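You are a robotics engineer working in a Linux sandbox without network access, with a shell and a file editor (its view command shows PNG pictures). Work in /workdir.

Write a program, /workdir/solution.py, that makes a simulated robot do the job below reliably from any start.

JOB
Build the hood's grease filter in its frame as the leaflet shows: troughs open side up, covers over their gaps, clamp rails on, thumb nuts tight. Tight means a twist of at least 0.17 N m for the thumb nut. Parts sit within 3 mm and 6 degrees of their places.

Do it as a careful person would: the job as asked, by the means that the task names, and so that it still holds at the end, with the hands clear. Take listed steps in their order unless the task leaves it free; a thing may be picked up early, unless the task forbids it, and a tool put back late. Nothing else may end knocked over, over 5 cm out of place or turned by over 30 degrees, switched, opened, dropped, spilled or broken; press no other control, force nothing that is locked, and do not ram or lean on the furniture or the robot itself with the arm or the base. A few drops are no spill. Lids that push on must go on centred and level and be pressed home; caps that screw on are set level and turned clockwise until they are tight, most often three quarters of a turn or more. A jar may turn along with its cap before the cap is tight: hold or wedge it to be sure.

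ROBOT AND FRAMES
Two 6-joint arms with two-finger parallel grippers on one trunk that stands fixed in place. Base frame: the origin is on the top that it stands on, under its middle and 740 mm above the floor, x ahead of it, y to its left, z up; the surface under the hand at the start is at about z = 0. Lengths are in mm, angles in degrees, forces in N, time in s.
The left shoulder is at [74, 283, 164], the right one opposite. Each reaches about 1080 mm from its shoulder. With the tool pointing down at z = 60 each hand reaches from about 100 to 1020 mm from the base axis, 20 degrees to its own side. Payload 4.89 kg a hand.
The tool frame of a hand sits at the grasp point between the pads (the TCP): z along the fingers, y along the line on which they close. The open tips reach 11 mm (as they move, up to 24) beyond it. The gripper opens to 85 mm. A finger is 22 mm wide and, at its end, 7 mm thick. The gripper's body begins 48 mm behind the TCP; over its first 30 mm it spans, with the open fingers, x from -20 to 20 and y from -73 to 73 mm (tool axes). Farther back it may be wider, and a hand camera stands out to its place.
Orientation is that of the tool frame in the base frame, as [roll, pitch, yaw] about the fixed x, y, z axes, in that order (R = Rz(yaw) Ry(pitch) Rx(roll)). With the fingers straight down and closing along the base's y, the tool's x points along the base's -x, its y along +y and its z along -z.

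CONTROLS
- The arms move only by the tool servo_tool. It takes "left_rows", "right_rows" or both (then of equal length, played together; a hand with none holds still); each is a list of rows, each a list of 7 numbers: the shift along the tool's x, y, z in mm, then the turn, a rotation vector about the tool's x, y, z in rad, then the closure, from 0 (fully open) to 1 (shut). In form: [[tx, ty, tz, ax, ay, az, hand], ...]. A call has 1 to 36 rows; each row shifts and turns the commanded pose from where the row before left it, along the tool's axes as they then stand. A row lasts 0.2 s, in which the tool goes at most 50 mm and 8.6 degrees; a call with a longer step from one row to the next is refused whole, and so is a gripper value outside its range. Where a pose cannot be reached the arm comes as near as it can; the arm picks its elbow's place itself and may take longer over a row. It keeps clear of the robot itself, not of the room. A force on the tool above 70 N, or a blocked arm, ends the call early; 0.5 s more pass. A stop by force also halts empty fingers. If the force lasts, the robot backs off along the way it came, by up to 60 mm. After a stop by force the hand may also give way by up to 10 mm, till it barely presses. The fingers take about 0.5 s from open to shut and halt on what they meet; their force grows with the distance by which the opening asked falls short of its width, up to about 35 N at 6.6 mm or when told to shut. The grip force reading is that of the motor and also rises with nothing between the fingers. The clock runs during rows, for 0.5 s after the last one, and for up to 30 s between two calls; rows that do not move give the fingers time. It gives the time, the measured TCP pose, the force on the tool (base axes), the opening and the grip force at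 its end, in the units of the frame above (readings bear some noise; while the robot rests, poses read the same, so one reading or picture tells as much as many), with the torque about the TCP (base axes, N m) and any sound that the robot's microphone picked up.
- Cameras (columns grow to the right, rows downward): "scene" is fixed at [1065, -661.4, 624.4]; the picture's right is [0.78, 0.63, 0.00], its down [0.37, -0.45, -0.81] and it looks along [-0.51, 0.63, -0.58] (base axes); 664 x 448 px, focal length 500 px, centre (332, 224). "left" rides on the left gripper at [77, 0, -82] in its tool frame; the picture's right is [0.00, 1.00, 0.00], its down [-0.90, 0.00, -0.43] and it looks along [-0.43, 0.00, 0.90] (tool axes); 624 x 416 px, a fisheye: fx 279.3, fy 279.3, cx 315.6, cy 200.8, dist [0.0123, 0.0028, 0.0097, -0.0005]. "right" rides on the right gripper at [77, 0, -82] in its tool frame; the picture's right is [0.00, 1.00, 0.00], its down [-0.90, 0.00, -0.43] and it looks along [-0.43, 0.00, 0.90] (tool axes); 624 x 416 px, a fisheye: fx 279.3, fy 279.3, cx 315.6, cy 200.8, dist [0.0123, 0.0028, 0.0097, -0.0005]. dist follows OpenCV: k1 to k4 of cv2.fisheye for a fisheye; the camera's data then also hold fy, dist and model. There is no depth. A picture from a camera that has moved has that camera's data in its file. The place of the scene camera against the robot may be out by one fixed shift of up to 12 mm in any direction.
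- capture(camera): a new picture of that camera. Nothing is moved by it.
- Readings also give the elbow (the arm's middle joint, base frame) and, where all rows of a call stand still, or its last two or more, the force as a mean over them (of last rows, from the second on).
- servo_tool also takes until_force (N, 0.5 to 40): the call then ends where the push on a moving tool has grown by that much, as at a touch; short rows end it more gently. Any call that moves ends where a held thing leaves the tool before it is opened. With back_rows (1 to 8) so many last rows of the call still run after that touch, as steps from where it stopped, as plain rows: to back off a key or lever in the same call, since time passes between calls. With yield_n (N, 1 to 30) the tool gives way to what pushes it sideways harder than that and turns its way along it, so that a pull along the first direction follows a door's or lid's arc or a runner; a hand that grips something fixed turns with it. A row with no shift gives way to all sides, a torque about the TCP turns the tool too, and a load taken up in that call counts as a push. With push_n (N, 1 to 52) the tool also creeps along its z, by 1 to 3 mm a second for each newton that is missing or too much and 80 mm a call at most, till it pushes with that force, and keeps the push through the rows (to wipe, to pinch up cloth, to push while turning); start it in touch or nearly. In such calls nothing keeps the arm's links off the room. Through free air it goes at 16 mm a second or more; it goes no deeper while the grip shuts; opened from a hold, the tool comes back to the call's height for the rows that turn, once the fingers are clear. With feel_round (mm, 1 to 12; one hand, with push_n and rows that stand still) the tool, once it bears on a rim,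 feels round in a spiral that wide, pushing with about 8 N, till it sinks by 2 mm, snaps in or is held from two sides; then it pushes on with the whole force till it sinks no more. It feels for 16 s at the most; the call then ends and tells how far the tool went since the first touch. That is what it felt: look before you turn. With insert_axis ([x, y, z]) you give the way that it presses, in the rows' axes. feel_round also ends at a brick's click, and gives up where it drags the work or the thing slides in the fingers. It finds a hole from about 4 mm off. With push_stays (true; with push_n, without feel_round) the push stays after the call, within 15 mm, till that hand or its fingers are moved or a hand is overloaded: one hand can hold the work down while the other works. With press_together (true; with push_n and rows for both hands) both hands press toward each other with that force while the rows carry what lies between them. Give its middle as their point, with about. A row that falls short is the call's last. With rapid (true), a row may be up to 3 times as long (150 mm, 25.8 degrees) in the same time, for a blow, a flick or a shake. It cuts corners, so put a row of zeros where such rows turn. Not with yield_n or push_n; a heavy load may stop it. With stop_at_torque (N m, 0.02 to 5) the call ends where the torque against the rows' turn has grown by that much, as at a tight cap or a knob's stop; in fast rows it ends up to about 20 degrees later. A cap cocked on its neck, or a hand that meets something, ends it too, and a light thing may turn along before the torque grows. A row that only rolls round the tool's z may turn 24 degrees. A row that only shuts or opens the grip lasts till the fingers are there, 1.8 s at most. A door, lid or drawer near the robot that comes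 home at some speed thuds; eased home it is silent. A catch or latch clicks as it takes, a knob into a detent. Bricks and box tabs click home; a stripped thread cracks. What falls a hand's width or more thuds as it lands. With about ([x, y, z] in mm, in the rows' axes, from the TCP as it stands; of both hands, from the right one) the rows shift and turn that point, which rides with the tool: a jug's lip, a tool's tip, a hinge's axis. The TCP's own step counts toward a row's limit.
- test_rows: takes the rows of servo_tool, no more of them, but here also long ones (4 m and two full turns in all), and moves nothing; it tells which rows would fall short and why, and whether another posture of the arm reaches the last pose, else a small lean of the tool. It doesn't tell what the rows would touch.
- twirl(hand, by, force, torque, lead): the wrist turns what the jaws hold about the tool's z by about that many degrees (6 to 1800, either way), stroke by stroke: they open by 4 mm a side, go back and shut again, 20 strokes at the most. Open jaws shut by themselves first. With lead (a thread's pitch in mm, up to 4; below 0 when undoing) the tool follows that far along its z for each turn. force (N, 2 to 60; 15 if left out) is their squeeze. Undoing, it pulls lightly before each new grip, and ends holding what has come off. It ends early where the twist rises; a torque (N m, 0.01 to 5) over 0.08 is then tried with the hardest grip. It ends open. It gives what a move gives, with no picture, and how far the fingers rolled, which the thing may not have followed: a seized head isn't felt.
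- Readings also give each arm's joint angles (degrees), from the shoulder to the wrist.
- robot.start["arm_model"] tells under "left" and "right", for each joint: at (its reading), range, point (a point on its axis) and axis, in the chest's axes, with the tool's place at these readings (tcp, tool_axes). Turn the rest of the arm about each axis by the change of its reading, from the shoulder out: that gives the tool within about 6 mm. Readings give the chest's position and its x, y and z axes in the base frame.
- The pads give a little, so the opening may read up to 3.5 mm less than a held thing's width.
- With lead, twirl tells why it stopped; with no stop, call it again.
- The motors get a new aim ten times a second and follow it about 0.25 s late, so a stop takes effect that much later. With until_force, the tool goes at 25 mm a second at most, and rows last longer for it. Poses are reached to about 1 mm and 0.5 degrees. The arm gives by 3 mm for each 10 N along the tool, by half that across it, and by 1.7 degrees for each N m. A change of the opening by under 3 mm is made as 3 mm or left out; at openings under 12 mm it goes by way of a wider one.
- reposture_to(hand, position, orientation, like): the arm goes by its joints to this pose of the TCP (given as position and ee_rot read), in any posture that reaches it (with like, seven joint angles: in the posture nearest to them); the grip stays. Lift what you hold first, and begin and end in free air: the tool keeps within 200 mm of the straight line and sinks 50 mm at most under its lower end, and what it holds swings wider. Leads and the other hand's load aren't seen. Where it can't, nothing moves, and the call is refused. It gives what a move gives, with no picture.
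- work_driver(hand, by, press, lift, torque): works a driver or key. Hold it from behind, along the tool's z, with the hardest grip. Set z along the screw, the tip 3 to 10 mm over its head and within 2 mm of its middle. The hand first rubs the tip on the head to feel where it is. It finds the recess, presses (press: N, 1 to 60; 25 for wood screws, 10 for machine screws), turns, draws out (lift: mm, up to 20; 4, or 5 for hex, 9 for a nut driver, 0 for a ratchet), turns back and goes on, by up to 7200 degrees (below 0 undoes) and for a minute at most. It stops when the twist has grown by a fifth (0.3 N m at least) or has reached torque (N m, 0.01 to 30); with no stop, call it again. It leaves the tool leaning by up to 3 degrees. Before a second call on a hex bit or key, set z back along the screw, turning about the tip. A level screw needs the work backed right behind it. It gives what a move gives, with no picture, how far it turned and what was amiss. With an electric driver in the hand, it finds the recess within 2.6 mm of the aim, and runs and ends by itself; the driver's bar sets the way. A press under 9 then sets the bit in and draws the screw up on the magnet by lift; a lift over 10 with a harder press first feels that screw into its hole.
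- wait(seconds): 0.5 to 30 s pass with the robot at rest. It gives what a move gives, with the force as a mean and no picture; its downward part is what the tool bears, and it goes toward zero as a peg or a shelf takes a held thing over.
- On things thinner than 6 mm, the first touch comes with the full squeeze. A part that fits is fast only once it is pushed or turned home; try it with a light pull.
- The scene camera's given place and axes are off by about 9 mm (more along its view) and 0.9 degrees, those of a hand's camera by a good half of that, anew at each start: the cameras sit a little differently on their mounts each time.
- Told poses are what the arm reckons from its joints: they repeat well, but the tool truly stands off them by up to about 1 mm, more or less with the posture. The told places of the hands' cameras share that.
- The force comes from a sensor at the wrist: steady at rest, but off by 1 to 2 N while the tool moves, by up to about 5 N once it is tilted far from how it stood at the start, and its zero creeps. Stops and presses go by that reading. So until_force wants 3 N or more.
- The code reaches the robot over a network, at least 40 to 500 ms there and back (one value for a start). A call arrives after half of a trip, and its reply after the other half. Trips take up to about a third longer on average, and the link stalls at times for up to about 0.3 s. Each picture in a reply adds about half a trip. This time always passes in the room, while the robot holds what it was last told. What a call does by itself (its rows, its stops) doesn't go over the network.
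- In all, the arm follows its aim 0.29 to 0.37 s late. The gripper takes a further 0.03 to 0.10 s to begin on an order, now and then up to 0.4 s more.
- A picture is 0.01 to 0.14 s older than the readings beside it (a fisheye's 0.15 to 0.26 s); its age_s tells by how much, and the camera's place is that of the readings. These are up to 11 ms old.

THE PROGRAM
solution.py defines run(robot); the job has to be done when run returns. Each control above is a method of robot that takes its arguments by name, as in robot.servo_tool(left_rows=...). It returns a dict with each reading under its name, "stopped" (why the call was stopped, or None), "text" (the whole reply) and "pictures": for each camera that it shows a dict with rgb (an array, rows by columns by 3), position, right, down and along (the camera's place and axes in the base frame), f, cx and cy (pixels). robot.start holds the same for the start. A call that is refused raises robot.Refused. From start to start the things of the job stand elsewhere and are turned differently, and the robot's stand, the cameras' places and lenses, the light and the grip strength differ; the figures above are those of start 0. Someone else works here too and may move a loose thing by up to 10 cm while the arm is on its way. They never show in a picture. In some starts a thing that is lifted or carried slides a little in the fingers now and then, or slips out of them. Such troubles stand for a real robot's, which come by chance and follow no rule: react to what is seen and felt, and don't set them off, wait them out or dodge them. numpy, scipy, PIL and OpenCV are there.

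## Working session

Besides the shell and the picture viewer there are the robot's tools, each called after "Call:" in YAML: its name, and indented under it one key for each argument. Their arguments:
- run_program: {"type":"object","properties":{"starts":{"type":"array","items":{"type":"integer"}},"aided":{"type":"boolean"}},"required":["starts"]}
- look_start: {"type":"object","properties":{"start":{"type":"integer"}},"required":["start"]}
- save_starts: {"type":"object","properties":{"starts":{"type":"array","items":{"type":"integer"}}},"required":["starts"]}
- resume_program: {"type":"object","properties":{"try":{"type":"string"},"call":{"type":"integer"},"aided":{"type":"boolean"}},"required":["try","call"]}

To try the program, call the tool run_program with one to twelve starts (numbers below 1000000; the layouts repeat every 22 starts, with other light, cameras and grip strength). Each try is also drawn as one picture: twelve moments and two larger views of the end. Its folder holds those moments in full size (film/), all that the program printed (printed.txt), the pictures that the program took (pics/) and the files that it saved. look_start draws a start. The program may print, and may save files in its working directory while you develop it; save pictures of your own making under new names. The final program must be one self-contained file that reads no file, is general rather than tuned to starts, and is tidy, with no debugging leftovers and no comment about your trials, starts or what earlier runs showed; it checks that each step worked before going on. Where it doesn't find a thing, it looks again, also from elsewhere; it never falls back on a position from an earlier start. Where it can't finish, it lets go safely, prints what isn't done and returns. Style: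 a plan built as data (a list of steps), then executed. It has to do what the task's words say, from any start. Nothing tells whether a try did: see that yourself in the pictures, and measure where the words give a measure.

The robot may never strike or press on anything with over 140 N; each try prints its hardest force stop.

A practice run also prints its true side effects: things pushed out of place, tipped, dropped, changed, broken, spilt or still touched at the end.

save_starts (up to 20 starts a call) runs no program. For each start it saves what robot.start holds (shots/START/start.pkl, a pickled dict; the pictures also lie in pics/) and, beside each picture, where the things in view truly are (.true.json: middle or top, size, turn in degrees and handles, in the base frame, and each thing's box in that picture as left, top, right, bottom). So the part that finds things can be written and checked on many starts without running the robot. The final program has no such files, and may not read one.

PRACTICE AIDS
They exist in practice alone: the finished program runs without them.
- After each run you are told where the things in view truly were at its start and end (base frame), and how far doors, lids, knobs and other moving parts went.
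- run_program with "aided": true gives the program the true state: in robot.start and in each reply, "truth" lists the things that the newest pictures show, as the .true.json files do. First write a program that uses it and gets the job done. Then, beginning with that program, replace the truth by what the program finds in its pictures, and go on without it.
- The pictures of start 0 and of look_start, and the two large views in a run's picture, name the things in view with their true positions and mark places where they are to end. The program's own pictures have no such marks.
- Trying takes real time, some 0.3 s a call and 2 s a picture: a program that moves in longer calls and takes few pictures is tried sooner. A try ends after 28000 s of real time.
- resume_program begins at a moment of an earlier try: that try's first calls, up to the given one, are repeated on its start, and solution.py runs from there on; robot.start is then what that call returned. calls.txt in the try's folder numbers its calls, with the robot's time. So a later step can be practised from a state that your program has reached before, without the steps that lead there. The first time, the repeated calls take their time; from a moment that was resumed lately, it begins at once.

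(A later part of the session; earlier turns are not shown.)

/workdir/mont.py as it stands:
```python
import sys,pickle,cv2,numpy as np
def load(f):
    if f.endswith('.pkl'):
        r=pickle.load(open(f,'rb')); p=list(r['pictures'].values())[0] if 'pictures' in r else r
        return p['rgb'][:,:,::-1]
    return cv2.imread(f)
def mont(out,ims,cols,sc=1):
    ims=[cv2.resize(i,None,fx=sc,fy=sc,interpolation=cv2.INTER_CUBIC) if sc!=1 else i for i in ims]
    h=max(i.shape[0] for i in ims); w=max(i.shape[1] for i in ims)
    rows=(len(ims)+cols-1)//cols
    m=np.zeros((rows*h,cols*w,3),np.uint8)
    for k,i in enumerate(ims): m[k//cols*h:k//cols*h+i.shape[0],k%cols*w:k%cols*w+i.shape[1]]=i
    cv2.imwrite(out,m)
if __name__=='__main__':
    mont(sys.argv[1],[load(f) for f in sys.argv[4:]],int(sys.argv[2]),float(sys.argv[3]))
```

```bash
cd /workdir && cat src/c_arm.py; cat src/dev_tail.txt; cat mk.sh lg.sh
```

```text
# ---------------------------------------------------------------- the arms

OUT_OF_REACH = -1000.0


class Trouble(Exception):
    """Something did not go as planned; the step is begun afresh. place is where a part was lost."""

    def __init__(self, text, place=None):
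        super().__init__(text)
        self.place = place


@dataclass
class Load:
    """What a hand holds: its pose in the tool frame, and the tool's pose when it was taken."""
    shape: Shape
    pose: np.ndarray
    taken_at: np.ndarray
    width: float


class Arm:
    def __init__(self, robot, side, readings):
        self.robot, self.side, self.readings = robot, side, readings
        self.sign = 1 if side == "left" else -1
        # The shoulder turns inwards only so far: another bench stands close behind the left one.
        self.inward = 39.3 if side == "left" else 56.0
        self.closure = 0.0
        self.mount = None
        self.load = None
        self.leaflet = None
        model, chest = robot.start["arm_model"][side], np.array(robot.start["chest position"], float)
        self.moving = [low < high for low, high in model["range"]]
        self.limits, self.zero, pivots, axes = (np.array(model[key], float)[self.moving]
                                                for key in ("range", "at", "point", "axis"))
        self.pivots, self.axes = pivots + chest, axes / norm(axes, axis=1, keepdims=True)
        self.tool = shift(*(model["tcp"] + chest))
        self.tool[:3, :3] = Rotation.from_matrix(np.array(model["tool_axes"]).T).as_matrix()

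    # readings

    def reading(self, name):
        return np.array(self.readings[f"{self.side}_{name}"], float)

    @property
    def pose(self):
        roll, pitch, yaw = self.reading("ee_rot")
        return shift(*self.reading("position")) @ turn(z=yaw) @ turn(y=pitch) @ turn(x=roll)

    @property
    def angles(self):
        return self.reading("joint angles")[self.moving]

    @property
    def rolled(self):
        """How far the wrist stands clockwise of the middle of its range."""
        return -self.sign * self.angles[-1]

    @property
    def width(self):
        return float(self.reading("width"))

    @property
    def twist(self):
        return self.reading("wrist_torque")[2]

    @property
    def held(self):
        return Thing(self.load.shape, self.pose @ self.load.pose)

    def look(self):
        picture = self.robot.capture(camera=self.side)["pictures"][self.side]
        return View(picture, np.eye(4) if self.mount is None else self.mount, self.pose, self.width)

    # where the links would be

    def links(self, angles):
        """The joints' pivots and axes, and the tool's pose, at these angles."""
        pose, pivots, axes = np.eye(4), [], []
        for pivot, axis, angle in zip(self.pivots, self.axes, angles - self.zero):
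            pivots.append(apply(pose, pivot))
            axes.append(pose[:3, :3] @ axis)
            pose = pose @ shift(*pivot) @ turn(*axis * angle) @ shift(*-pivot)
        return np.array(pivots), np.array(axes), pose @ self.tool

    def angles_for(self, tool, angles=None):
        """The joint angles for a tool pose in the present posture, or None if it is out of reach."""
        angles = (self.angles if angles is None else angles).copy()
        for _ in range(40):
            pivots, axes, now = self.links(angles)
            error = np.r_[tool[:3, 3] - now[:3, 3], 300 * np.radians(rotation_vector(tool @ inv(now)))]
            if norm(error) < 1:
                angles[-1] = wrapped(angles[-1])
                within = (angles > self.limits[:, 0] + 3).all() and (angles < self.limits[:, 1] - 3).all()
                return angles if within and angles[0] < self.inward else None
            rates = np.vstack([np.cross(axes, now[:3, 3] - pivots).T, 300 * axes.T])
            step = np.degrees(rates.T @ np.linalg.solve(rates @ rates.T + 100 * np.eye(6), error))
            angles += step * min(1, 25 / abs(step[:-1]).max(initial=1), 60 / (abs(step[-1]) + 1))
        return None

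    def rolled_back(self, tool, angle):
        """This pose, rolled so that the wrist stands that far anticlockwise of the middle of its range."""
        for roll in (0, 90):
            angles = self.angles_for(tool @ turn(z=roll))
            if angles is not None:
                return tool @ turn(z=roll + self.sign * angles[-1] - angle)
        raise Trouble(f"the {self.side} arm cannot reach {tool[:3, 3].round()}")

    def balls(self, angles):
        """Balls that fill the arm from the shoulder to the gripper's body and camera: middles and radii."""
        (base, shoulder, elbow, wrist1, wrist2, wrist3), _, tool = self.links(angles)
        inward = (shoulder - base) / norm(shoulder - base)
        rods = [(shoulder - 100 * inward, shoulder + 20 * inward, 60), (shoulder, elbow + 131 * inward, 50),
                (elbow, wrist1, 38), (wrist1, wrist2, 44), (wrist2, wrist3, 44), (wrist3, apply(tool, [0, 0, -110]), 42),
                (*apply(tool, [[0, -50, -60], [0, 50, -60]]), 23), (*apply(tool, [[77, 0, -82], [40, 0, -130]]), 22)]
        return (np.vstack([np.linspace(a, b, 20) for a, b, _ in rods]), np.repeat([rod[2] for rod in rods], 20))

    def leaflet_room(self, angles):
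        if self.leaflet is None:
            return np.inf
        middles, radii = self.balls(angles)
        local = apply(inv(self.leaflet @ turn(x=60)), middles)
        return (norm(local - local.clip([-210, 0, 0], [210, 306, 0]), axis=1) - radii).min()

    def ease(self, tool):
        """How well the arm can stand at this pose: mainly its room to the leaflet and the bench, in mm."""
        angles = self.angles_for(tool)
        if angles is None or angles[0] > self.inward - 1 or self.sign * tool[1, 3] < -280:
            return OUT_OF_REACH
        middles, radii = self.balls(angles)
        bench = (middles[:, 2] - radii).min() - BOARD
        return (min(self.leaflet_room(angles), 25) + 3 * min(bench - 20, 0) - max(abs(angles[-1]) - 160, 0)
                - 3 * max(angles[0] - self.inward + 5, 0) - 0.02 * abs(angles[-1] - self.angles[-1]))

    def reaches(self, tools):
        return any(self.ease(tool) > OUT_OF_REACH for tool in tools)

    # moving

    def servo(self, rows, **options):
        """Plays the rows; returns why they were stopped, or None."""
        for first in range(0, len(rows), 36):
            batch = [[float(value) for value in row] for row in rows[first:first + 36]]
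            self.readings.update(self.robot.servo_tool(**{f"{self.side}_rows": batch}, **options))
            if self.load and self.width < self.load.width - 4:
                name, self.load = self.load.shape.name, None
                raise Trouble(f"the {name} has left the {self.side} hand", self.reading("position"))
            if self.readings["stopped"]:
                return self.readings["stopped"]
        return None

    def still(self):
        return [0, 0, 0, 0, 0, 0, self.closure]

    def rows_through(self, goals, stride):
        """Straight ways from pose to pose that keep the wrist in its range, slow where the leaflet is near."""
        rows, start, angles = [], self.pose, self.angles
        for goal in goals:
            reached = self.angles_for(goal, angles)
            if reached is None:
                raise Trouble(f"the {self.side} arm cannot reach {goal[:3, 3].round()}")
            (yaw, swing), (goal_yaw, goal_swing) = yaw_and_swing(start), yaw_and_swing(goal)
            rough = self.sign * ((reached - angles)[-1] - (reached - angles)[0])
            spin = rough + wrapped(goal_yaw - yaw - rough)

            def between(share):
                return tool_at(start[:3, 3] + share * (goal - start)[:3, 3], yaw + share * spin,
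                               swing + share * (goal_swing - swing))

            count = int(max(gap(start, goal) / stride, (abs(spin) + norm(goal_swing - swing)) / 8.3)) + 1
            last = start
            for index in range(count):
                found = self.angles_for(between((index + 1) / count), angles)
                angles = angles if found is None else found
                parts = int(gap(start, goal) / count / 16) + 1 if self.leaflet_room(angles) < 5 else 1
                for part in range(parts):
                    pose = between((index + (part + 1) / parts) / count)
                    step, last = inv(last) @ pose, pose
                    rows.append([*step[:3, 3], *np.radians(rotation_vector(step)), self.closure])
            start, angles = goal, reached
        return rows

    def move(self, *goals, opening=None, stride=45.0):
        """Goes through free air by way of these poses, and comes to rest at the last."""
        if opening is not None:
            self.closure = 1 - opening / 85.2
        stopped = self.servo(self.rows_through(goals, stride) + [self.still()] * (2 if stride > 25 else 1))
        if not stopped and gap(self.pose, goals[-1]) > 5:
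            stopped = self.servo(self.rows_through(goals[-1:], stride) + [self.still()])
        if stopped or gap(self.pose, goals[-1]) > 5:
            raise Trouble(f"the {self.side} arm fell short of {goals[-1][:3, 3].round()}: {stopped}")

    def travel(self, goal, height=115.0, opening=None):
        """Goes up to the height, across, and down to the goal."""
        def raised(pose):
            return shift(z=max(0, height - pose[2, 3])) @ pose

        if opening is not None and self.pose[2, 3] < height - 10:
            self.move(raised(self.pose))
        up = [raised(self.pose)] if self.pose[2, 3] < height - 3 else []
        down = [raised(goal)] if goal[2, 3] < height - 3 else []
        self.move(*up, *down, goal, opening=opening)

    def align(self, goal, within=0.5):
        for _ in range(3):
            if gap(self.pose, goal) < within and norm(rotation_vector(inv(self.pose) @ goal)) < 0.3:
                return
            self.move(goal, stride=20)

    def feel_towards(self, goal, force=5.0):
        """Goes slowly to the goal or to a touch on the way; returns how far short it is."""
        self.servo(self.rows_through([goal], 3.5), until_force=force)
        return gap(self.pose, goal)

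    def set_opening(self, opening):
        self.closure = 1 - opening / 85.2
        self.servo([self.still()])

    def let_go(self, opening):
        self.load = None
        self.set_opening(opening)

    def roll(self, angle, rate, lead=0.0, **options):
        """Rolls the tool about its own z; returns the angle that it turned, and whether it was stopped."""
        count = int(abs(angle) / rate) + 1
        before = self.rolled
        stopped = self.servo([[0, 0, lead * angle / 360 / count, 0, 0, np.radians(angle / count), self.closure]] * count,
                             **options)
        return self.rolled - before, bool(stopped)


# ---- development only
import os, pickle, time, json
_LOG = open("log.txt", "w")
_STATE = {"n": 0, "pic": 0, "clock": 0}
def _fmt(x):
    if isinstance(x, Fit): return "fit[%.2f %.2f %.2f]" % (x.lengthwise, x.crosswise, x.share)
    if isinstance(x, Thing): return "%s%s%.2f" % (x.shape.name[:5], _fmt(x.pose), x.sure)
    if isinstance(x, np.ndarray) and x.shape == (4, 4):
        return "(%.1f %.1f %.1f y%.1f r%.1f p%.1f)" % (*x[:3, 3], *Rotation.from_matrix(x[:3, :3]).as_euler("ZYX", degrees=True)[[0, 2, 1]])
    if isinstance(x, np.ndarray): return str(np.round(x, 2).tolist())
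    if isinstance(x, float): return "%.2f" % x
    return str(x)
def note(*a):
    print("c%d p%d t%.0f" % (_STATE["n"], _STATE["pic"], _STATE["clock"]), *map(_fmt, a), file=_LOG, flush=True)
    if a[0] == "DONE":
        print("  real %.0f" % (time.time() - _T0), file=_LOG, flush=True)
        j = _STATE["job"]
        pickle.dump(dict(step=a[1], mounts={k: v.mount for k, v in j.arms.items()}, closure={k: v.closure for k, v in j.arms.items()}, frame=j.frame.pose, leaflet=j.leaflet and j.leaflet.pose,
                         built=[(t.shape.name, t.pose) for t in j.built], loose=[(t.shape.name, t.pose, t.sure) for t in j.loose]), open("state_%d.pkl" % _STATE["n"], "wb"))
RESUME = None
CAP, REAL_CAP, _T0 = 1250, 10500, time.time()
class _Cap(BaseException): pass
def _guard(action):
    def act(job, subject):
        try: action(job, subject)
        except (Trouble, job.robot.Refused): raise
        except Exception as e:
            import traceback; note("CRASH", traceback.format_exc()); raise Trouble("crash")
    return act
def _restore(j):
    global PLAN
    st = pickle.load(open(RESUME, "rb")); K = {k.shape.name: k for k in j.free}
    _STATE["n"] = int(RESUME.split("_")[-1][:-4])
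    j.frame = Thing(FRAME, st["frame"])
    if st["leaflet"] is not None: j.leaflet = Thing(LEAFLET, st["leaflet"])
    for k, a in j.arms.items(): a.mount, a.closure, a.leaflet = st["mounts"][k], st["closure"][k], st["leaflet"]
    for n, p in st["built"]: j.build_in(K[n], j.seat_under(K[n], j.frame.pose @ p, 10), p)
    j.loose = [Thing(K[n].shape, p, s) for n, p, s in st["loose"]]
    PLAN = PLAN[[s.name for s in PLAN].index(st["step"]) + 1:]
def curve(arm):
    pass
class _Robot:
    def __init__(s, r):
        s.r, s.start, s.Refused = r, dict(r.start), r.Refused
        if RESUME and "arm_model" not in s.start: s.start["arm_model"] = pickle.load(open(os.path.dirname(RESUME) + "/model.pkl", "rb"))
        pickle.dump(s.start["arm_model"], open("model.pkl", "wb"))
    def __getattr__(s, name):
        def call(**k):
            out = getattr(s.r, name)(**k)
            _STATE["n"] += 1; _STATE["clock"] = out.get("clock", _STATE["clock"])
            if _STATE["clock"] > CAP or time.time() - _T0 > REAL_CAP: raise _Cap()
            if out.get("stopped") and "torque grew" not in out["stopped"] and "push" not in out["stopped"][:90]: note("  stop:", out["stopped"][:200])
            for l in out.get("text", "").split("\n"):
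                if "sound" in l or "hear" in l or "thud" in l or "crack" in l: note("  text:", l[:200])
            if name == "capture":
                _STATE["pic"] += 1
                _STATE["last"] = out
            return out
        return call
_look = Arm.look
def _devlook(self):
    v = _look(self)
    out = _STATE["last"]; p = dict(out["pictures"][self.side]); rgb = p.pop("rgb")
    job = _STATE["job"]
    pickle.dump(dict(pic=p, png=cv2.imencode(".png", np.asarray(rgb))[1], side=self.side, mount=self.mount, tool=self.pose, width=self.width, truth=out.get("truth"),
                     load=self.load and (self.load.shape.name, self.load.pose), frame=job.frame and job.frame.pose,
                     built=[(t.shape.name, t.pose) for t in job.built], loose=[(t.shape.name, t.pose) for t in job.loose]), open("v%03d.pkl" % _STATE["pic"], "wb"))
    return v
Arm.look = _devlook
_init = Job.__init__
def _devinit(self, robot):
    _init(self, robot); _STATE["job"] = self
    if RESUME: _restore(self)
Job.__init__ = _devinit
_run = run
def run(robot):
    cv2.setNumThreads(1)
    t = time.time()
    PLAN[:] = [Step(s.name, _guard(s.action), s.subject) for s in PLAN]
    try: _run(_Robot(robot))
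    except _Cap: note("CAP")
    finally: note("END real %.0f cpu %.0f" % (time.time() - t, time.process_time()))
#!/bin/bash
# mk.sh [extra.py ...] : development build
cd /workdir; cat src/[a-z]_*.py src/dev_tail.txt "$@" > solution.py; python3 -m py_compile solution.py && wc -l solution.py
#!/bin/bash
# lg.sh run [from] [to]
sed -e 's/stopped in row \([0-9]*\) (\([a-z]*\) hand): the force on the tool changed.*/touch/' -e 's/r-\?0\.0 p-\?0\.0)/)/g' -e 's/fit\[/[/g' /workdir/runs/$1/log.txt | grep -v 'stop: touch' | awk -v a=${2:-0} -v b=${3:-99999} '{c=substr($1,2)+0; if(c>=a&&c<=b)print}' | cut -c1-${W:-200}
```

```bash
cd /workdir && sed -n 1,340p src/d_job.py
```

```text
# ---------------------------------------------------------------- the job

@dataclass(frozen=True, eq=False)
class Kind:
    """How one kind of part is handled; the heights are those of its underside."""
    shape: Shape
    side: str  # the arm on whose side it is laid out
    seats: list  # its places in the frame
    grip: np.ndarray  # the tool's pose on it
    openings: tuple  # of the fingers on their way down to it, widest first
    squeeze: float  # the opening asked to hold it
    width: float  # the opening read when it is held
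    release: float  # the opening that frees it in the frame
    carry: float  # its height on the way
    aside: tuple  # how far from its seat it is held for a free look at both
    hover: float  # its height for the last look
    play: tuple  # how far it may have slid in the fingers, along and about its axes
    proud: float  # how far above its seat it may be felt to stop when it lies in it
    peer: float = 0.0  # how far the tool leans to see both of its ends in the frame


def grip_at(along, height):
    return shift(along, 0, height) @ turn(x=180)


TROUGHS = Kind(TROUGH, "right", [shift(0, y, 3) for y in (-90, -30, 30, 90)], grip_at(10, 25.5), (52, 46), squeeze=31,
               width=39.9, release=47, carry=65, aside=(60, 0), hover=36, play=(4, .8, 1.5, 1.5, 3, .4), proud=4, peer=25)
COVERS = Kind(COVER, "left", [shift(0, y, 14) for y in (-60, 0, 60)], grip_at(24, 27), (52, 46), squeeze=31,
              width=39.9, release=47, carry=65, aside=(60, 0), hover=36, play=(4, .8, .05, .02, 3, .4), proud=5)
RAILS = Kind(RAIL, "left", [shift(x, 0, 32) @ turn(z=90) for x in (121, -121)], grip_at(8, 44.5), (30,), squeeze=0,
             width=12, release=20, carry=82, aside=(0, 40), hover=52, play=(4, 1, 2, 1, 3, 1), proud=4)
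NUTS = Kind(NUT, "right", [shift(x, y, 35) for x, y in STUDS], grip_at(0, 26.5), (36, 32), squeeze=15,
            width=24, release=33, carry=82, aside=(-35, 0), hover=70, play=(2, .3, 1, .02, 5, .02), proud=2.5)

APPROACH = 19.0  # the way from the last look at a part down to the grip
ON_STUD = 41.5  # the height of a nut that has dropped onto the start of its thread
THREAD = 6 * 360  # how far it turns from there down to the rail
STROKE = 150.0  # how far the wrist rolls to either side when it turns a nut
TIGHT = 0.26  # N m
RETRIES = [(0, 0), (0, 0), (1, 0), (-1, 0), (0, 1), (0, -1), (0, 0)]  # shifts for a part that is caught
FLAT = (4, 4, 0.5, 0.02, 0.02, 1.5)  # the spread of a fit that only slides and turns on the bench
NEAR = 130.0  # how far from the hand a lost part may come to lie


def lookouts(arm):
    """Poses for a look over the frame and its front, and over the middle, far and near parts of the arm's side."""
    y = 300 * arm.sign
    return {"frame": tool_at((520, 40, 300)), "front": tool_at((600, 0, 280)) @ turn(y=-10),
            "side": tool_at((510, y, 300)), "far": tool_at((560, y, 300)) @ turn(y=-15),
            "near": tool_at((450, y, 300)) @ turn(y=15), "outer": tool_at((480, 1.6 * y, 300))}


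def rests(pose, heights):
    return tilt(pose) < 2.5 and any(abs(z - pose[2, 3]) < 4 for z in heights)


def resting(pose, heights):
    """A pose that is all but level and at one of these heights is taken to be just that."""
    return shift(z=min(heights, key=lambda z: abs(z - pose[2, 3]))) @ on_bench(pose) if rests(pose, heights) else pose


class Job:
    def __init__(self, robot):
        self.robot = robot
        readings = dict(robot.start)
        self.arms = {side: Arm(robot, side, readings) for side in ("right", "left")}
        self.frame = None  # with all that has been built into it
        self.free = {kind: list(kind.seats) for kind in (TROUGHS, COVERS, RAILS, NUTS)}
        self.built = []  # the parts in their seats, in the frame's own axes
        self.loose = []  # the parts that have been seen lying about
        self.failures = []  # the places where a part has been tried in vain
        self.target = None  # where the part in work was first seen
        self.handled = None  # that part as it was last touched
        self.stray = None  # where a failed attempt has left a part
        self.before = None  # a view of the frame from before the work on this part
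        self.leaflet = None

    # the arms' turns

    def park(self, arm):
        pose = tool_at((280, 280 * arm.sign, 600))
        if gap(arm.pose, pose) > 10:
            arm.travel(pose)

    def use(self, side):
        for arm in self.arms.values():
            if arm.side != side:
                self.park(arm)
        return self.arms[side]

    def handiest(self, tools, side):
        """Uses the arm of the given side, unless only the other reaches one of these poses."""
        return self.use(max(self.arms, key=lambda each: (self.arms[each].reaches(tools), each == side)))

    def look_from(self, arm, pose):
        arm.travel(pose, opening=85)
        return arm.look()

    # the frame

    def search_frame(self, arm, first):
        shape, places = self.frame.shape if self.frame else FRAME, lookouts(arm)
        for name in dict.fromkeys((first, "frame", "front", "side")):
            view = self.look_from(arm, places[name])
            pose = find_frame(shape, view, (480, 40), 200)
            if pose is not None:
                if self.frame and pose[:3, 0] @ self.frame.pose[:3, 0] < 0:
                    pose = pose @ turn(z=180)
                self.frame = Thing(shape, pose)
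                return view
        raise Trouble("the frame is not to be seen")

    def survey(self, side):
        """Finds the frame, and learns from it how the hand's camera truly sits."""
        arm = self.use(side)
        views = [self.search_frame(arm, "side")]
        x, y = np.maximum(self.frame.pose[:2, 3], (450, 10))
        for place, yaw in (((x, y - 17 * arm.sign, 220), 90), ((x - 40, y, 300), 180)):
            views.append(self.look_from(arm, tool_at(place, -arm.sign * yaw)))
        found = calibrate(views, self.frame.shape, self.frame.pose)
        if found is None:
            raise Trouble("the views of the frame do not agree")
        arm.mount, self.frame.pose = found
        note("survey", self.frame.pose, arm.mount)

    def locate_leaflet(self, side):
        """Finds the leaflet, which stands in the upper arms' way."""
        arm = self.use(side)
        for y, z in ((150, 520), (130, 600), (220, 560)):
            pose = find_leaflet(self.look_from(arm, tool_at((350, y * arm.sign, z), -170 * arm.sign) @ turn(y=-10)))
            note("leaflet", pose)
            if pose is not None:
                self.leaflet = Thing(LEAFLET, pose)
                for each in self.arms.values():
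                    each.leaflet = pose
                return

    def refit_frame(self, views, others=()):
        shape = self.frame.shape
        near = likeliest(shape, around(self.frame.pose, span(8, 2), span(8, 2), yaws=span(2, 1)), views, 2, others)
        fit = best_fit(refine(shape, pose, views, FLAT, (4, 3, 2, 1.5), others) for pose in near)
        note("frame", fit, inv(self.frame.pose) @ fit.pose)
        if not fit.holds(0.4):
            raise Trouble("the frame is not where it was")
        self.frame.pose = fit.pose

    def seat_under(self, kind, pose, within):
        """The free seat, if any, whose middle is this near to the pose, seen from above."""
        local = inv(self.frame.pose) @ pose
        return next((seat for seat in self.free[kind] if norm((local - seat)[:2, 3]) < within), None)

    def build_in(self, kind, seat, pose):
        self.free[kind] = [other for other in self.free[kind] if other is not seat]
        self.built.append(Thing(kind.shape, pose))
        self.frame = Thing(self.frame.shape.holding(kind.shape, pose), self.frame.pose)
        self.before = None

    # finding the loose parts

    def newness(self, bar, view):
        """How much better a bar fits this view than the one from the same place before the work on it."""
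        if self.before is None or gap(view.pose, self.before.pose) > 10:
            return 0.0
        now, then = (refine(bar.shape, bar.pose, [each], (.5, .5, .5, .3, .3, .3), (2, 1.5)) for each in (view, self.before))
        return now.share - then.share

    def mistaken(self, thing, view):
        """Whether what looks like a loose part is rather the leaflet, the frame or something built into it."""
        if self.leaflet and LEAFLET.hides(apply(inv(self.leaflet.pose), [thing.middle]),
                                          apply(inv(self.leaflet.pose), view.pose[:3, 3]))[0]:
            return True
        if thing.shape is NUT or not overlap(thing, self.frame):
            return not 100 < thing.middle[0] < 740
        return self.newness(thing, view) < 0.17

    def scan(self, kind, view):
        """Notes the loose parts that this view shows."""
        centre = np.r_[np.clip(view.pose[0, 3] + 60, 420, 520), view.pose[1, 3]]
        if kind is NUTS:
            for part in self.built:
                if part.shape is NUT:
                    view.blank(apply(self.frame.pose, part.middle + 1.6 * (part.corners - part.middle)))
            found = find_nuts(view, centre, 360)
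        else:
            found = [bar for shape in ([COVER, RAIL] if kind is COVERS else [kind.shape])
                     for z in ((BOARD,) if self.stray is None else (BOARD, 30))
                     for bar in find_bars(shape, view, centre, 240, z)]
            for bar in found:
                bar.sure += max(0.0, self.newness(bar, view))
        kept = []
        for thing in sorted(found, key=lambda thing: -thing.sure):
            if not self.mistaken(thing, view) and not any(
                    overlap(thing, other) and abs(thing.pose[:3, 0] @ other.pose[:3, 0]) > 0.95 for other in kept):
                kept.append(thing)
        self.loose = kept + [thing for thing in self.loose if not any(overlap(thing, new) for new in kept)]
        note("scan", *kept)

    def near_stray(self, thing):
        return self.stray is not None and norm((thing.middle - self.stray)[:2]) < NEAR

    def promise(self, thing):
        return (thing.sure + 0.25 * self.near_stray(thing)
                - 0.25 * sum(norm((thing.middle - place)[:2]) < 25 for place in self.failures))

    def seek(self, kind):
        """The next part of this kind: what lies on the frame or on other parts goes first."""
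        def known(least):
            return [thing for thing in self.loose if thing.shape is kind.shape and self.promise(thing) > least]

        other = "left" if kind.side == "right" else "right"
        tour = ([(kind.side, name) for name in ("front", "far", "near", "outer", "frame")]
                + [(other, "far"), (other, "near")] if kind is NUTS
                else [(kind.side, name) for name in ("side", "far", "near", "outer", "frame")])
        for side, name in tour:
            if known(0.7):
                break
            arm = self.use(side)
            self.scan(kind, self.look_from(arm, lookouts(arm)[name]))
        candidates = known(0.7) or known(-np.inf)
        if not candidates:
            raise Trouble(f"no {kind.shape.name} is to be seen")
        thing = max(candidates, key=lambda thing: overlap(thing, self.frame) + (
            0.001 * thing.middle[1] if kind is NUTS else self.promise(thing) + 0.1 * (thing.middle[2] > 30)))
        self.loose.remove(thing)
        self.target = thing.middle
        return thing

    def touch(self, thing):
        """Notes where the part in work is; it is no stray any more."""
        self.handled = Thing(thing.shape, thing.pose)
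        if self.near_stray(thing):
            self.stray = None

    def look_again(self, kind):
        """Looks for a part that has gone astray, and for the frame."""
        if self.stray is not None:
            above = tool_at((max(self.stray[0], 430), self.stray[1], 260))
            self.scan(kind, self.look_from(self.handiest([above], kind.side), above))
        self.scan(kind, self.search_frame(self.use(kind.side), "frame"))

    # taking a part and setting it down

    def room(self, tool, opening):
        """How far the fingers at this pose are from the frame, the leaflet and the loose parts."""
        points = apply(tool, np.vstack([halfway(corners) for corners in hand_boxes(opening)]))
        return min(thing.distance(points).min() for thing in self.loose + [self.frame, self.leaflet] if thing)

    def take(self, arm, kind, thing, grip, opening):
        """Grips the part with the tool at the pose grip on it, and lifts it."""
        back = shift(z=-APPROACH)
        arm.travel(thing.pose @ grip @ back, opening=opening)
        fit = refine(kind.shape, thing.pose, [arm.look()], (2, 2, 0.05, 0.02, 0.02, 0.02 if kind is NUTS else 1),
                     (6, 4, 3, 2), self.loose + [self.frame])
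        note("pre", fit, inv(thing.pose) @ fit.pose)
        if not fit.holds(0.3) or gap(fit.pose, thing.pose) > 5:
            raise Trouble(f"the {kind.shape.name} is not where it was")
        self.touch(thing)
        arm.align(fit.pose @ grip @ back)
        short = arm.feel_towards(fit.pose @ grip)
        if short > 6.5:
            raise Trouble(f"the fingers met something on their way down to the {kind.shape.name}")
        if short > 1.5:
            arm.move(arm.pose @ shift(z=-1))
        arm.set_opening(kind.squeeze)
        note("grip", short, arm.width)
        if abs(arm.width - kind.width) > 2.5:
            arm.let_go(opening)
            raise Trouble(f"the {kind.shape.name} is not well in the fingers")
        slid = (inv(fit.pose @ grip) @ arm.pose)[:3, 3] * [1, 0, 1]
        arm.load = Load(kind.shape, inv(grip @ shift(*slid)), arm.pose, arm.width)
        arm.move(shift(z=25) @ arm.pose, stride=15)

    def set_down(self, arm, tool, opening):
        """Lowers what the hand holds at this pose till it is borne, and lets go."""
        arm.travel(shift(z=20) @ tool, height=125)
        arm.feel_towards(shift(z=-10) @ tool, force=4)
        arm.move(shift(z=0.7) @ arm.pose)
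        arm.let_go(opening)
        arm.move(shift(z=40) @ arm.pose, stride=20)

    def refit_load(self, arm, kind, view):
        """Sees how the part lies in the fingers."""
        def fit(starts, count):
            return best_fit(refine(kind.shape, pose, [view], kind.play)
                            for pose in [held] + list(likeliest(kind.shape, starts, [view], count)))

        held = arm.held.pose
        best = fit(around(held, span(2, 1), span(3, 0.75)), 1) if kind.shape is not NUT else fit([held], 0)
        if not best.holds(0.5):
            wide = fit([held @ shift(x, y, z) @ turn(y=pitch) for pitch in span(15, 1.5)
                        for x in span(16, 2) for y in span(1.5, 1.5) for z in span(6, 3)], 3)
            best = wide if wide.share > best.share + 0.08 or not best.holds(0.35) else best
        note("held", best, inv(held) @ best.pose)
        if not best.holds(0.35):
            raise Trouble(f"the {kind.shape.name} has turned in the fingers")
        arm.load.pose = inv(arm.pose) @ best.pose

    def set_in(self, arm, kind, seat, rest):
        """Brings the held part over its seat and lowers it till it is borne at the height rest."""
        def tool(height, x=0.0, y=0.0):
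            return self.frame.pose @ seat @ shift(x, y, height - seat[2, 3]) @ inv(arm.load.pose)

        def look(at_load):
            view = arm.look()
            if at_load:
                self.refit_load(arm, kind, view)
            view.blank(arm.held.corners)
            return view

        # Down in the frame the ends of a trough or cover are lost among the frame's own edges.
        sunk = rest < 32
        for trial, retry in enumerate(RETRIES):
            if sunk or not trial:
                site = tool(kind.carry, kind.aside[0] + 10 * (trial % 3), np.copysign(kind.aside[1], inv(seat)[1, 3]))
                arm.travel(site, height=site[2, 3] + 2 * tilt(arm.held.pose))
                views = [look(at_load=True)]
                self.refit_frame(views)
            arm.move(tool(max(kind.hover, 56)), tool(kind.hover), stride=20)
            views = [look(at_load=False)] if sunk else [views[0], look(at_load=True)]
            self.refit_frame(views)
            if kind is NUTS:
                self.refit_stud(seat, views)
            arm.align(tool(kind.hover, *retry))
            if kind.hover > 53:
                arm.move(tool(52, *retry), stride=20)
            arm.feel_towards(tool(rest - 3, *retry))
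            above = (inv(self.frame.pose) @ arm.held.pose)[2, 3] - rest
            note("set", above, arm.reading("wrist_force"), arm.reading("wrist_torque"))
            if above < kind.proud:
                self.frame.pose = shift(*(self.frame.pose @ seat)[:3, :2] @ retry) @ self.frame.pose
                self.handled = arm.held
                return
            arm.move(shift(z=12) @ arm.pose, stride=15)
        raise Trouble(f"the {kind.shape.name} does not go into its seat")

    # troughs, covers and rails

    def grip_on(self, arm, kind, bar):
```

```bash
cd /workdir && sed -n 340,670p src/d_job.py
```

```text
    def grip_on(self, arm, kind, bar):
        """Turns the bar's pose end for end if it is better gripped so; returns the opening for that."""
        def merit(choice):
            tool = bar.pose @ turn(z=choice[0]) @ kind.grip
            return arm.ease(tool) + 4 * min(self.room(tool, choice[1]), 4) + 0.2 * choice[1]

        angle, opening = max(((angle, opening) for angle in (0, 180) for opening in kind.openings), key=merit)
        bar.pose = bar.pose @ turn(z=angle)
        return opening

    def inspect_bar(self, kind, bar, side):
        """Sees from close by how a bar lies; returns the free seat that it lies in, if any."""
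        in_frame, flat = overlap(bar, self.frame), levelled(bar.pose)
        heights = (kind.seats[0][2, 3], 32) if in_frame else (0, BOARD)
        along = [flat @ turn(z=angle) @ turn(y=-kind.peer * in_frame) @ shift(z=75) @ kind.grip for angle in (0, 180)]
        across = [flat @ turn(z=angle) @ grip_at(0, 125) for angle in (90, -90)]
        arm, views, others = self.handiest(along, side), [], self.loose + [self.frame]
        for tools in (along, across):
            arm.travel(max(tools, key=arm.ease), height=95 if in_frame else 115, opening=kind.openings[0])
            views.append(arm.look())
            if in_frame:
                self.refit_frame(views, [bar])
            fit = fit_bar(kind.shape, bar.pose, views, others)
            note("bar", fit, fit.pose, inv(self.frame.pose) @ fit.pose)
            seat = self.seat_under(kind, fit.pose, 28)
            if seat is not None:
                down = fit_seated_bar(kind.shape, self.frame.pose @ seat, views, others)
                note("down", down, inv(self.frame.pose @ seat) @ down.pose)
                if down.share > max(0.5, fit.share - 0.18) and colours_agree(kind.shape, down.pose, views[0]):
                    bar.pose = shift(z=seat[2, 3]) @ on_bench(down.pose)
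                    return seat
            elif fit.holds(0.6) and rests(fit.pose, heights):
                break
            if not arm.reaches(across):
                break
        built = any(gap(self.frame.pose @ part.pose, fit.pose) < 14 for part in self.built)
        if built or not fit.holds(0.5 if in_frame else 0.45) or not colours_agree(kind.shape, fit.pose, views[0]):
            raise Trouble(f"no {kind.shape.name} lies where one was seen")
        bar.pose = resting(fit.pose, heights)
        return None

    def route(self, kind, bar):
        """The arm that moves the bar next, the seat that it takes it to, and the seat that it is meant for.

        A seat that the arm on the bars' side cannot reach is filled first, by way of one that both reach.
        """
        def ease(side, pose):
            return max(self.arms[side].ease(pose @ turn(z=angle) @ kind.grip) for angle in (0, 180))

        def merit(choice):
            side, seat = choice
            worst = min(ease(side, bar.pose), ease(side, self.frame.pose @ seat))
            return (worst > (OUT_OF_REACH if side == kind.side else -10), seat is goal, side == kind.side, worst)

        beyond = [seat for seat in self.free[kind] if ease(kind.side, self.frame.pose @ seat) == OUT_OF_REACH]
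        under = self.seat_under(kind, bar.pose, 25)
        goal = (beyond + ([] if under is None else [under]) + self.free[kind])[0]
        return *max(((side, seat) for side in self.arms for seat in self.free[kind]), key=merit), goal

    def lay_bar(self, kind):
        if self.before is None:
            arm = self.use(kind.side)
            self.before = self.look_from(arm, lookouts(arm)["frame"])
        bar, side = self.seek(kind), kind.side
        for _ in range(5):
            lies_in = self.inspect_bar(kind, bar, side)
            side, seat, goal = self.route(kind, bar)
            if lies_in is goal:
                self.touch(bar)
                return self.build_in(kind, goal, inv(self.frame.pose) @ bar.pose)
            arm = self.use(side)
            opening = self.grip_on(arm, kind, bar)
            self.take(arm, kind, bar, kind.grip, opening)
            seat = max((seat @ turn(z=angle) for angle in (0, 180)), key=lambda seat: sum(
                arm.ease(self.frame.pose @ seat @ shift(x) @ kind.grip) for x in (0, kind.aside[0] + 20)))
            self.set_in(arm, kind, seat, seat[2, 3])
            bar.pose = self.frame.pose @ seat
            arm.let_go(kind.release)
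            arm.move(shift(z=30) @ arm.pose, stride=15)
        raise Trouble(f"the {kind.shape.name} does not stay in its seat")

    # thumb nuts

    def refit_stud(self, seat, views):
        """Shifts the frame so that this stud is just where it shows."""
        pose = self.frame.pose @ shift(*seat[:2, 3])
        fit = refine(STUD, pose, views, (1.5, 1.5, 0.05, 0.02, 0.02, 0.02), (4, 3, 2, 1.5))
        note("stud", fit, inv(pose) @ fit.pose)
        if fit.share > 0.4 and gap(fit.pose, pose) < 2.5:
            self.frame.pose = shift(*(fit.pose - pose)[:2, 3]) @ self.frame.pose

    def stud_at(self, wheel):
        """The seat of the stud, if any, that a nut with its wheel at this place is on."""
        local = apply(inv(self.frame.pose), wheel)
        return next((seat for seat in NUTS.seats if norm((local - seat[:3, 3])[:2]) < 9 and local[2] > 28), None)

    def inspect_nut(self, arm, nut):
        """Looks at a nut from two sides to see where and which way up it lies; returns the views."""
        place = nut.middle
        pairs = [[tool_at((max(place[0], 310), place[1], 105), yaw + step) for step in (0, side)]
                 for yaw in np.arange(0, 360, 40) + 15 * len(self.failures) for side in (80, -80)]
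        views, spots = [], []
        for tool in max(pairs, key=lambda pair: 1.5 * arm.ease(pair[0]) + arm.ease(pair[1])):
            arm.travel(tool, height=105, opening=NUTS.openings[0])
            views.append(arm.look())
            seen = [spot.middle for spot in find_nuts(views[-1], place, 60, place[2])]
            if not seen:
                raise Trouble("no thumb nut lies where one was seen")
            spots.append(min(seen, key=lambda spot: norm(spot - (spots[0] if spots else place))))
        wheel, off = meeting(views, spots)
        seat = self.stud_at(wheel)
        fit = fit_nut(views, wheel, [self.frame]) if seat is None else fit_screwed_nut(views, self.frame.pose @ seat)
        note("nut", wheel, off, fit, fit and fit.pose)
        if fit is None or off > 6:
            raise Trouble("no thumb nut lies where one was seen")
        nut.pose = resting(shift(*fit.pose[:3, 3]) if tilt(fit.pose) < 4 else fit.pose, (0, BOARD))
        return views

    def nut_grip(self, arm, nut, grips, view):
        """The best of these grips (the tool's pose on the nut, a bonus), and the opening for it."""
        def merit(choice):
            (grip, bonus), opening = choice
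            tool = nut.pose @ grip
            tips = apply(tool, np.vstack([halfway(corners[corners[:, 2] > 0]) for corners in hand_boxes(opening)[:5:4]]))
            low = tips[tips[:, 2] < BOARD + 1] * [1, 1, 0] + [0, 0, BOARD]
            on_board = len(low) > 0 and green(view.sample(view.project(low))[0]).any()
            return arm.ease(tool) + 4 * min(self.room(tool, opening), 5) + 0.5 * opening + bonus - 15 * on_board

        (grip, _), opening = max(((grip, opening) for grip in grips for opening in NUTS.openings), key=merit)
        return grip, opening

    def bare_spot(self, arm):
        for name in ("side", "far", "near"):
            spot = free_board(self.look_from(arm, lookouts(arm)[name]), (500, 320 * arm.sign), 200)
            if spot is not None:
                return spot
        raise Trouble("there is no room to turn a thumb nut over")

    def turn_up(self, arm, nut, view, spot):
        """Takes a nut across its wheel with the tool leaning, tips it towards upright and sets it down on the spot."""
        wheel, lean, floor = apply(nut.pose, [0, 0, WHEEL]), tilt(nut.pose), nut.corners[:, 2].min()
        pitches = np.array([-1, -0.5, 0]) * min(30, 0.4 * lean) if lean > 20 else [25, 30]
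        yaws = ({heading(nut.pose[:3, 2]) + 180 + off: -1.5 * abs(off) for off in span(12, 6)} if 20 < lean < 165
                else dict.fromkeys(range(0, 360, 15), 0))
        grips = []
        for yaw, bonus in yaws.items():
            for pitch in pitches:
                tool = tool_at(wheel, yaw) @ turn(y=pitch) @ shift(z=6 - fingertip(NUTS.width))
                lowest = apply(tool, hand_boxes(NUTS.width)[0])[:, 2].min()
                grips.append((inv(nut.pose) @ shift(z=max(0, floor + 1.2 - lowest)) @ tool, bonus - 0.4 * pitch))
        grip, opening = self.nut_grip(arm, nut, grips, view)
        self.take(arm, NUTS, nut, grip, opening)
        pitch = min(50, lean + np.degrees(np.arcsin(arm.pose[2, 0])))
        wheel = apply(arm.load.pose, [0, 0, WHEEL])
        tool = max((tool_at(spot + [0, 0, 13], yaw) @ turn(y=pitch) @ shift(*-wheel) for yaw in range(0, 360, 30)),
                   key=arm.ease)
        self.set_down(arm, tool, 36)
        nut.pose = shift(*spot)
        self.touch(nut)

    def make_ready(self, arm, nut):
        """Sees to it that the nut stands upright where the upright tool can take it; returns a view of it."""
        spot = None
        for _ in range(5):
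            view = self.inspect_nut(arm, nut)[-1]
            if tilt(nut.pose) < 20 and arm.reaches(nut.pose @ turn(z=yaw) @ NUTS.grip for yaw in (0, 90, 180, 270)):
                return view
            spot = self.bare_spot(arm) if spot is None else spot
            self.turn_up(arm, nut, view, spot)
        raise Trouble("the thumb nut does not stay upright")

    def regrip(self, arm, seat, turned):
        """Takes the nut afresh, with the wrist rolled back for a full stroke; returns the twist read before that."""
        arm.set_opening(NUTS.release)
        arm.roll(-STROKE - arm.rolled, 23.5)
        place = self.frame.pose @ seat @ shift(z=max(0, ON_STUD - seat[2, 3] - turned / 360)) @ NUTS.grip
        arm.align(tool_at(place[:3, 3], yaw_and_swing(arm.pose)[0]), within=0.8)
        unloaded = arm.twist
        arm.set_opening(NUTS.squeeze)
        if abs(arm.width - NUTS.width) > 2.5:
            raise Trouble("the thumb nut is not on its stud")
        return unloaded

    def tighten(self, arm, seat, turned):
        """Runs the nut down in quick strokes, then tightens it by small steps till the twist is reached."""
        while turned < THREAD + 1100:
            rate = 23.5 if turned < THREAD - 400 else 12
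            angle, stopped = arm.roll(STROKE - arm.rolled, rate, lead=1.0, stop_at_torque=0.15)
            turned += angle
            note("stroke", turned, stopped, arm.reading("wrist_force"), arm.reading("wrist_torque"), arm.width)
            unloaded = self.regrip(arm, seat, turned)
            for _ in range(15 if stopped else 0):
                turned += arm.roll(3.5, 4)[0]
                note("step", turned, arm.twist - unloaded)
                if abs(arm.twist - unloaded) > TIGHT:
                    arm.set_opening(NUTS.release)
                    return arm.move(shift(z=30) @ arm.pose, stride=15)
        raise Trouble("the thumb nut does not come tight")

    def put_on_stud(self, arm, nut, view):
        """Sets an upright nut on a free stud; returns that seat."""
        grip, opening = self.nut_grip(arm, nut, [(turn(z=yaw) @ NUTS.grip, 0) for yaw in range(0, 360, 20)], view)
        nut.pose = nut.pose @ grip @ inv(NUTS.grip)
        self.take(arm, NUTS, nut, NUTS.grip, opening)
        seat = max(self.free[NUTS], key=lambda seat: arm.sign * (self.frame.pose @ seat)[1, 3])
        start = arm.rolled_back(tool_at(apply(self.frame.pose @ seat, [0, 0, 35])), STROKE - 10)
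        self.set_in(arm, NUTS, seat @ turn(z=heading((inv(self.frame.pose) @ start)[:3, 0])), ON_STUD)
        arm.load = None
        if tilt(arm.pose) < 178.5:
            self.regrip(arm, seat, 0.0)
        return seat

    def take_up(self, arm, nut, seat):
        """Grips a nut that is already on its stud; returns how far it has been turned."""
        if not any(seat is free for free in self.free[NUTS]):
            raise Trouble("the thumb nut that was seen is tight already")
        self.touch(nut)
        self.frame.pose = shift(*(nut.pose - self.frame.pose @ seat)[:2, 3]) @ self.frame.pose
        tool = arm.rolled_back(nut.pose @ NUTS.grip, STROKE)
        arm.travel(tool @ shift(z=-APPROACH), opening=NUTS.openings[0])
        arm.feel_towards(tool)
        turned = 360 * np.clip(ON_STUD + 1 - nut.pose[2, 3], 0, 6)
        self.regrip(arm, seat, turned)
        return turned

    def screw_on(self, kind):
        nut = self.seek(kind)
        arm = self.handiest([tool_at((*nut.middle[:2], 40), yaw) for yaw in (0, 90, 180, 270)], kind.side)
        view = self.make_ready(arm, nut)
        seat = self.stud_at(nut.middle)
        if seat is None:
            seat, turned = self.put_on_stud(arm, nut, view), 0.0
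        else:
            turned = self.take_up(arm, nut, seat)
        self.tighten(arm, seat, turned)
        nut.pose = self.frame.pose @ seat
        self.inspect_nut(arm, nut)
        off = inv(self.frame.pose @ seat) @ nut.pose
        note("final nut", off)
        if norm(off[:2, 3]) > 4 or abs(off[2, 3]) > 3.5:
            raise Trouble("the thumb nut is not down on its rail")
        self.build_in(kind, seat, seat)

    # carrying out the plan

    def free_hands(self):
        """Puts back what a hand holds, and lifts the hands off the work."""
        for arm in self.arms.values():
            if arm.load:
                if arm.pose[2, 3] < 100:
                    arm.move(shift(z=25) @ arm.pose, stride=15)
                self.set_down(arm, arm.load.taken_at, arm.load.width + 8)
            elif arm.pose[2, 3] < 100:
                if arm.reading("grip_force") > 10:
                    arm.set_opening(arm.width + 8)
                arm.move(shift(z=105 - arm.pose[2, 3]) @ arm.pose, stride=20)

    def take_stock(self, lost_at):
        """Notes where a failed attempt has left its part, and forgets where the others lay."""
        self.loose = []
        if self.target is not None:
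            self.failures.append(self.target)
        if lost_at is not None:
            self.stray = lost_at
        elif self.handled:
            self.stray, self.loose = self.handled.middle, [self.handled]

    def attempt(self, step, tries=10):
        for trial in range(tries):
            self.target = self.handled = None
            try:
                if trial:
                    self.free_hands()
                    if step.subject in self.free:
                        self.look_again(step.subject)
                step.action(self, step.subject)
                note("DONE", step.name)
                return True
            except (Trouble, self.robot.Refused) as trouble:
                print(f"{step.name}: {trouble}")
                note("TROUBLE", str(trouble))
                self.take_stock(getattr(trouble, "place", None))
        return False

    def withdraw(self):
        for action in [self.free_hands] + [lambda arm=arm: self.park(arm) for arm in self.arms.values()]:
            try:
                action()
            except (Trouble, self.robot.Refused) as trouble:
                print(f"withdrawing: {trouble}")


@dataclass(frozen=True)
class Step:
    name: str
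    action: object
    subject: object


def steps(action, kind):
    return [Step(f"{kind.shape.name} {number + 1}", action, kind) for number in range(len(kind.seats))]


PLAN = [
    Step("survey by the left hand", Job.survey, "left"),
    Step("look at the leaflet", Job.locate_leaflet, "left"),
    Step("survey by the right hand", Job.survey, "right"),
    *steps(Job.lay_bar, TROUGHS),
    *steps(Job.lay_bar, COVERS),
    *steps(Job.lay_bar, RAILS),
    Step("second look at the leaflet", Job.locate_leaflet, "right"),
    *steps(Job.screw_on, NUTS),
]


def run(robot):
    job = Job(robot)
    for index, step in enumerate(PLAN):
        if not job.attempt(step):
            print("Not done:", ", ".join(step.name for step in PLAN[index:]))
            break
    job.withdraw()
```

```bash
cd /workdir && cat dev.py | head -120; cat t21.py | head -60; cat t35.py; ls runs | grep 015
```

```text
import sys,glob,json,pickle,time,os
src=''.join(open(f).read() for f in sorted(glob.glob('/workdir/src/[a-z]_*.py')))
exec(compile(src,'sol','exec'))
np.set_printoptions(suppress=True,linewidth=200,precision=2)
from mont import mont
NOM=np.eye(4);NOM[:3,:3]=np.array([[0,1,0],[-.9027,0,-.4304],[-.4304,0,.9027]]).T;NOM[:3,3]=77,0,-81.8
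def mkview(pic,mount=np.eye(4),width=85):
    v=View(pic,mount,np.eye(4),width); return View(pic,mount,v.told@inv(NOM),width)
def pk(f,mount=np.eye(4),width=None):
    r=pickle.load(open(f,'rb')); h,p=list(r['pictures'].items())[0]
    v=mkview(p,mount,width or r.get(h+'_width',85)); v.truth=r.get('truth',[]); v.hand=h; return v
def draw(v,things,sc=2,crop=None,mask=False,others=()):
    im=v.image.clip(0,255).astype(np.uint8)[:,:,::-1].copy()
    if mask: im[v.clear==0,0]=140
    im=cv2.resize(im,None,fx=sc,fy=sc,interpolation=cv2.INTER_CUBIC)
    for k,t in enumerate(things):
        P,_=v.visible(t.shape,inv(v.pose)@t.pose,[o for o in list(things)+list(others) if o is not t])
        if len(P):
          for u in (v.project(apply(t.pose,P))+.5)*sc-.5: cv2.circle(im,(int(round(u[0])),int(round(u[1]))),0 if sc>3 else 1,[(0,0,255),(255,0,0),(255,0,255),(0,160,0)][k%4],-1)
    return im if crop is None else im[max(0,crop[1]*sc):crop[3]*sc,max(0,crop[0]*sc):crop[2]*sc]
def show(p): return '(%.1f %.1f %.1f yaw %.1f tilt %.1f)'%(*p[:3,3],heading(p[:3,0]),tilt(p))
def truth(s):
    T={}
    for f in glob.glob(f'/workdir/shots/{s%22}/pics/*.true.json'):
        t=json.load(open(f)); t=t if isinstance(t,list) else t.get('things',t)
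        for x in t:
            if 'centre' in x: T[(x['name'],tuple(x['centre']))]=x
    return list(T.values())
RUNS={int(d.split('start')[1]):d for d in sorted(glob.glob('/workdir/runs/00[78]_*'))}
SH={s.name:s for s in (FRAME,TROUGH,COVER,RAIL,NUT)}
def lv(run,n,blank=True):
    d=pickle.load(open(glob.glob(f'/workdir/runs/{run}')[0]+'/v%03d.pkl'%n,'rb')); p=dict(d['pic']); p['rgb']=cv2.imdecode(d['png'],1)
    v=View(p,np.eye(4) if d['mount'] is None else d['mount'],d['tool'],d['width']); v.d=d; v.rgb=p['rgb']; v.truth=d['truth'] or []
    sh=FRAME
    for nme,q in d['built']: sh=sh.holding(SH[nme],q)
    v.frame=None if d['frame'] is None else Thing(sh,d['frame'])
    v.held=d['load'] and Thing(SH[d['load'][0]],d['tool']@d['load'][1])
    v.loose=[Thing(SH[a],b) for a,b in d['loose']]
    return v
def raw(v,sc=1): return cv2.resize(v.rgb[:,:,::-1],None,fx=sc,fy=sc,interpolation=cv2.INTER_CUBIC)
def sheet(ims,cols,out='/workdir/view/a.png',labels=None):
    ims=[i.copy() for i in ims]
    if labels:
        for i,l in zip(ims,labels): cv2.putText(i,str(l),(4,16),0,0.55,(0,0,255),2)
    while len(ims)%cols: ims.append(np.zeros_like(ims[0]))
    cv2.imwrite(out,np.vstack([np.hstack(ims[i:i+cols]) for i in range(0,len(ims),cols)]))
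from dev import *
import re
def poseof(txt):
    m=[float(x) for x in re.findall(r'-?\d+\.?\d*',txt)]
    return shift(*m[:3])@turn(z=m[3])@turn(y=m[5])@turn(x=m[4])
def events(pat,tag):
    for run in sorted(glob.glob('runs/'+pat)):
        for l in open(run+'/log.txt'):
            w=l.split()
            if len(w)>3 and w[3]==tag: yield os.path.basename(run),int(w[1][1:]),l,re.findall(r'\([^)]*\)',l)
def kind_of(v):
    nb=len(v.d['built']); return TROUGHS if nb<4 else COVERS if nb<7 else RAILS if nb<9 else NUTS
if __name__=='__main__':
  for run,n,l,ps in events('01[13]_*','bar'):
    v=lv(run,n); k=kind_of(v); pose=poseof(ps[0])
    if float(l.split()[6][:-1])<0.55: continue
    colours, clear = v.sample(v.project(apply(pose, k.shape.steel)))
    red, green_, blue = np.log(colours[clear] + 8).T
    steel = (red - green_ > -0.13) & (red - blue < 0.27)
    h=np.median(v.sample(v.project(apply(pose, RAIL.black)))[0].max(1))
    if k is RAILS or steel.mean()<0.9 or not colours_agree(k.shape,pose,v): print(run,n,k.shape.name,'%.2f'%steel.mean(),np.median(red-green_).round(2),np.median(red-blue).round(2),int(h),int(np.median(colours.max(1))),colours_agree(k.shape,pose,v))
from t21 import *
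def frameviews(run):
    L=[]
    for f in sorted(glob.glob(f'runs/{run}/v*.pkl')):
        d=pickle.load(open(f,'rb'))
        if norm(d['tool'][:3,3]-(520,40,300))<3 and d['mount'] is not None: L.append((int(f[-7:-4]),d['side'][0],len(d['built'])))
    return L
def diffmap(v,ref,z=22):
    c=v.frame.pose[:2,3]
    (a,ca),(b,cb)=(w.from_above(c,z,230,1.0) for w in (v,ref))
    k=np.ones((3,3),np.uint8)
    lo,hi=cv2.erode(b,k),cv2.dilate(b,k)
    d=np.maximum(lo-a,a-hi).clip(0).max(2)*(ca&cb)
    return a,b,d
if __name__=='__main__':
  ims=[]
  for run in ('015_start1119','015_start1109'):
    L=frameviews(run); print(run,L)
    first={}
    for p,s,n in L:
        if (s,n) in first:
            if len(ims)<18 and (run.endswith('09') or p in (40,48)):
                a,b,d=diffmap(lv(run,p),lv(run,first[s,n])); ims+=[x.clip(0,255).astype(np.uint8)[:,:,::-1] for x in (b,a,np.dstack([d*4]*3))]; print(p,first[s,n])
        else: first[s,n]=p
  sheet([cv2.resize(i,None,fx=.7,fy=.7,interpolation=cv2.INTER_AREA) for i in ims],6)
015_start1100
015_start1103
015_start1105
015_start1106
015_start1109
015_start1110
015_start1111
015_start1112
015_start1114
015_start1116
015_start1118
015_start1119
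```

```bash
cd /workdir && grep -n "DONE\|TROUBLE" runs/015_start1111/log.txt | tail -30 | cut -c1-150
```

```text
2:c7 p3 t13 DONE survey by the left hand
5:c9 p4 t16 DONE look at the leaflet
8:c16 p7 t33 DONE survey by the right hand
22:c41 p14 t78 DONE trough 1
35:c63 p20 t114 DONE trough 2
48:c89 p26 t152 DONE trough 3
52:c96 p29 t165 TROUBLE the trough is not where it was
66:c119 p36 t207 DONE trough 4
94:c168 p49 t276 DONE cover 1
107:c193 p55 t312 DONE cover 2
120:c215 p61 t344 DONE cover 3
134:c236 p67 t375 DONE clamp rail 1
147:c258 p73 t408 DONE clamp rail 2
150:c261 p74 t418 DONE second look at the leaflet
180:c332 p82 t552 DONE thumb nut 1
203:c404 p89 t678 DONE thumb nut 2
210:c420 p96 t706 TROUBLE the thumb nut is not where it was
214:c431 p101 t727 TROUBLE the thumb nut is not where it was
250:c524 p113 t886 DONE thumb nut 3
261:c549 p124 t930 TROUBLE the thumb nut is not where it was
272:c578 p136 t981 TROUBLE the thumb nut is not where it was
283:c606 p148 t1030 TROUBLE the thumb nut is not where it was
294:c633 p160 t1077 TROUBLE the thumb nut is not where it was
305:c661 p172 t1127 TROUBLE the thumb nut is not where it was
316:c688 p184 t1175 TROUBLE the thumb nut is not where it was
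327:c716 p196 t1224 TROUBLE the thumb nut is not where it was
```

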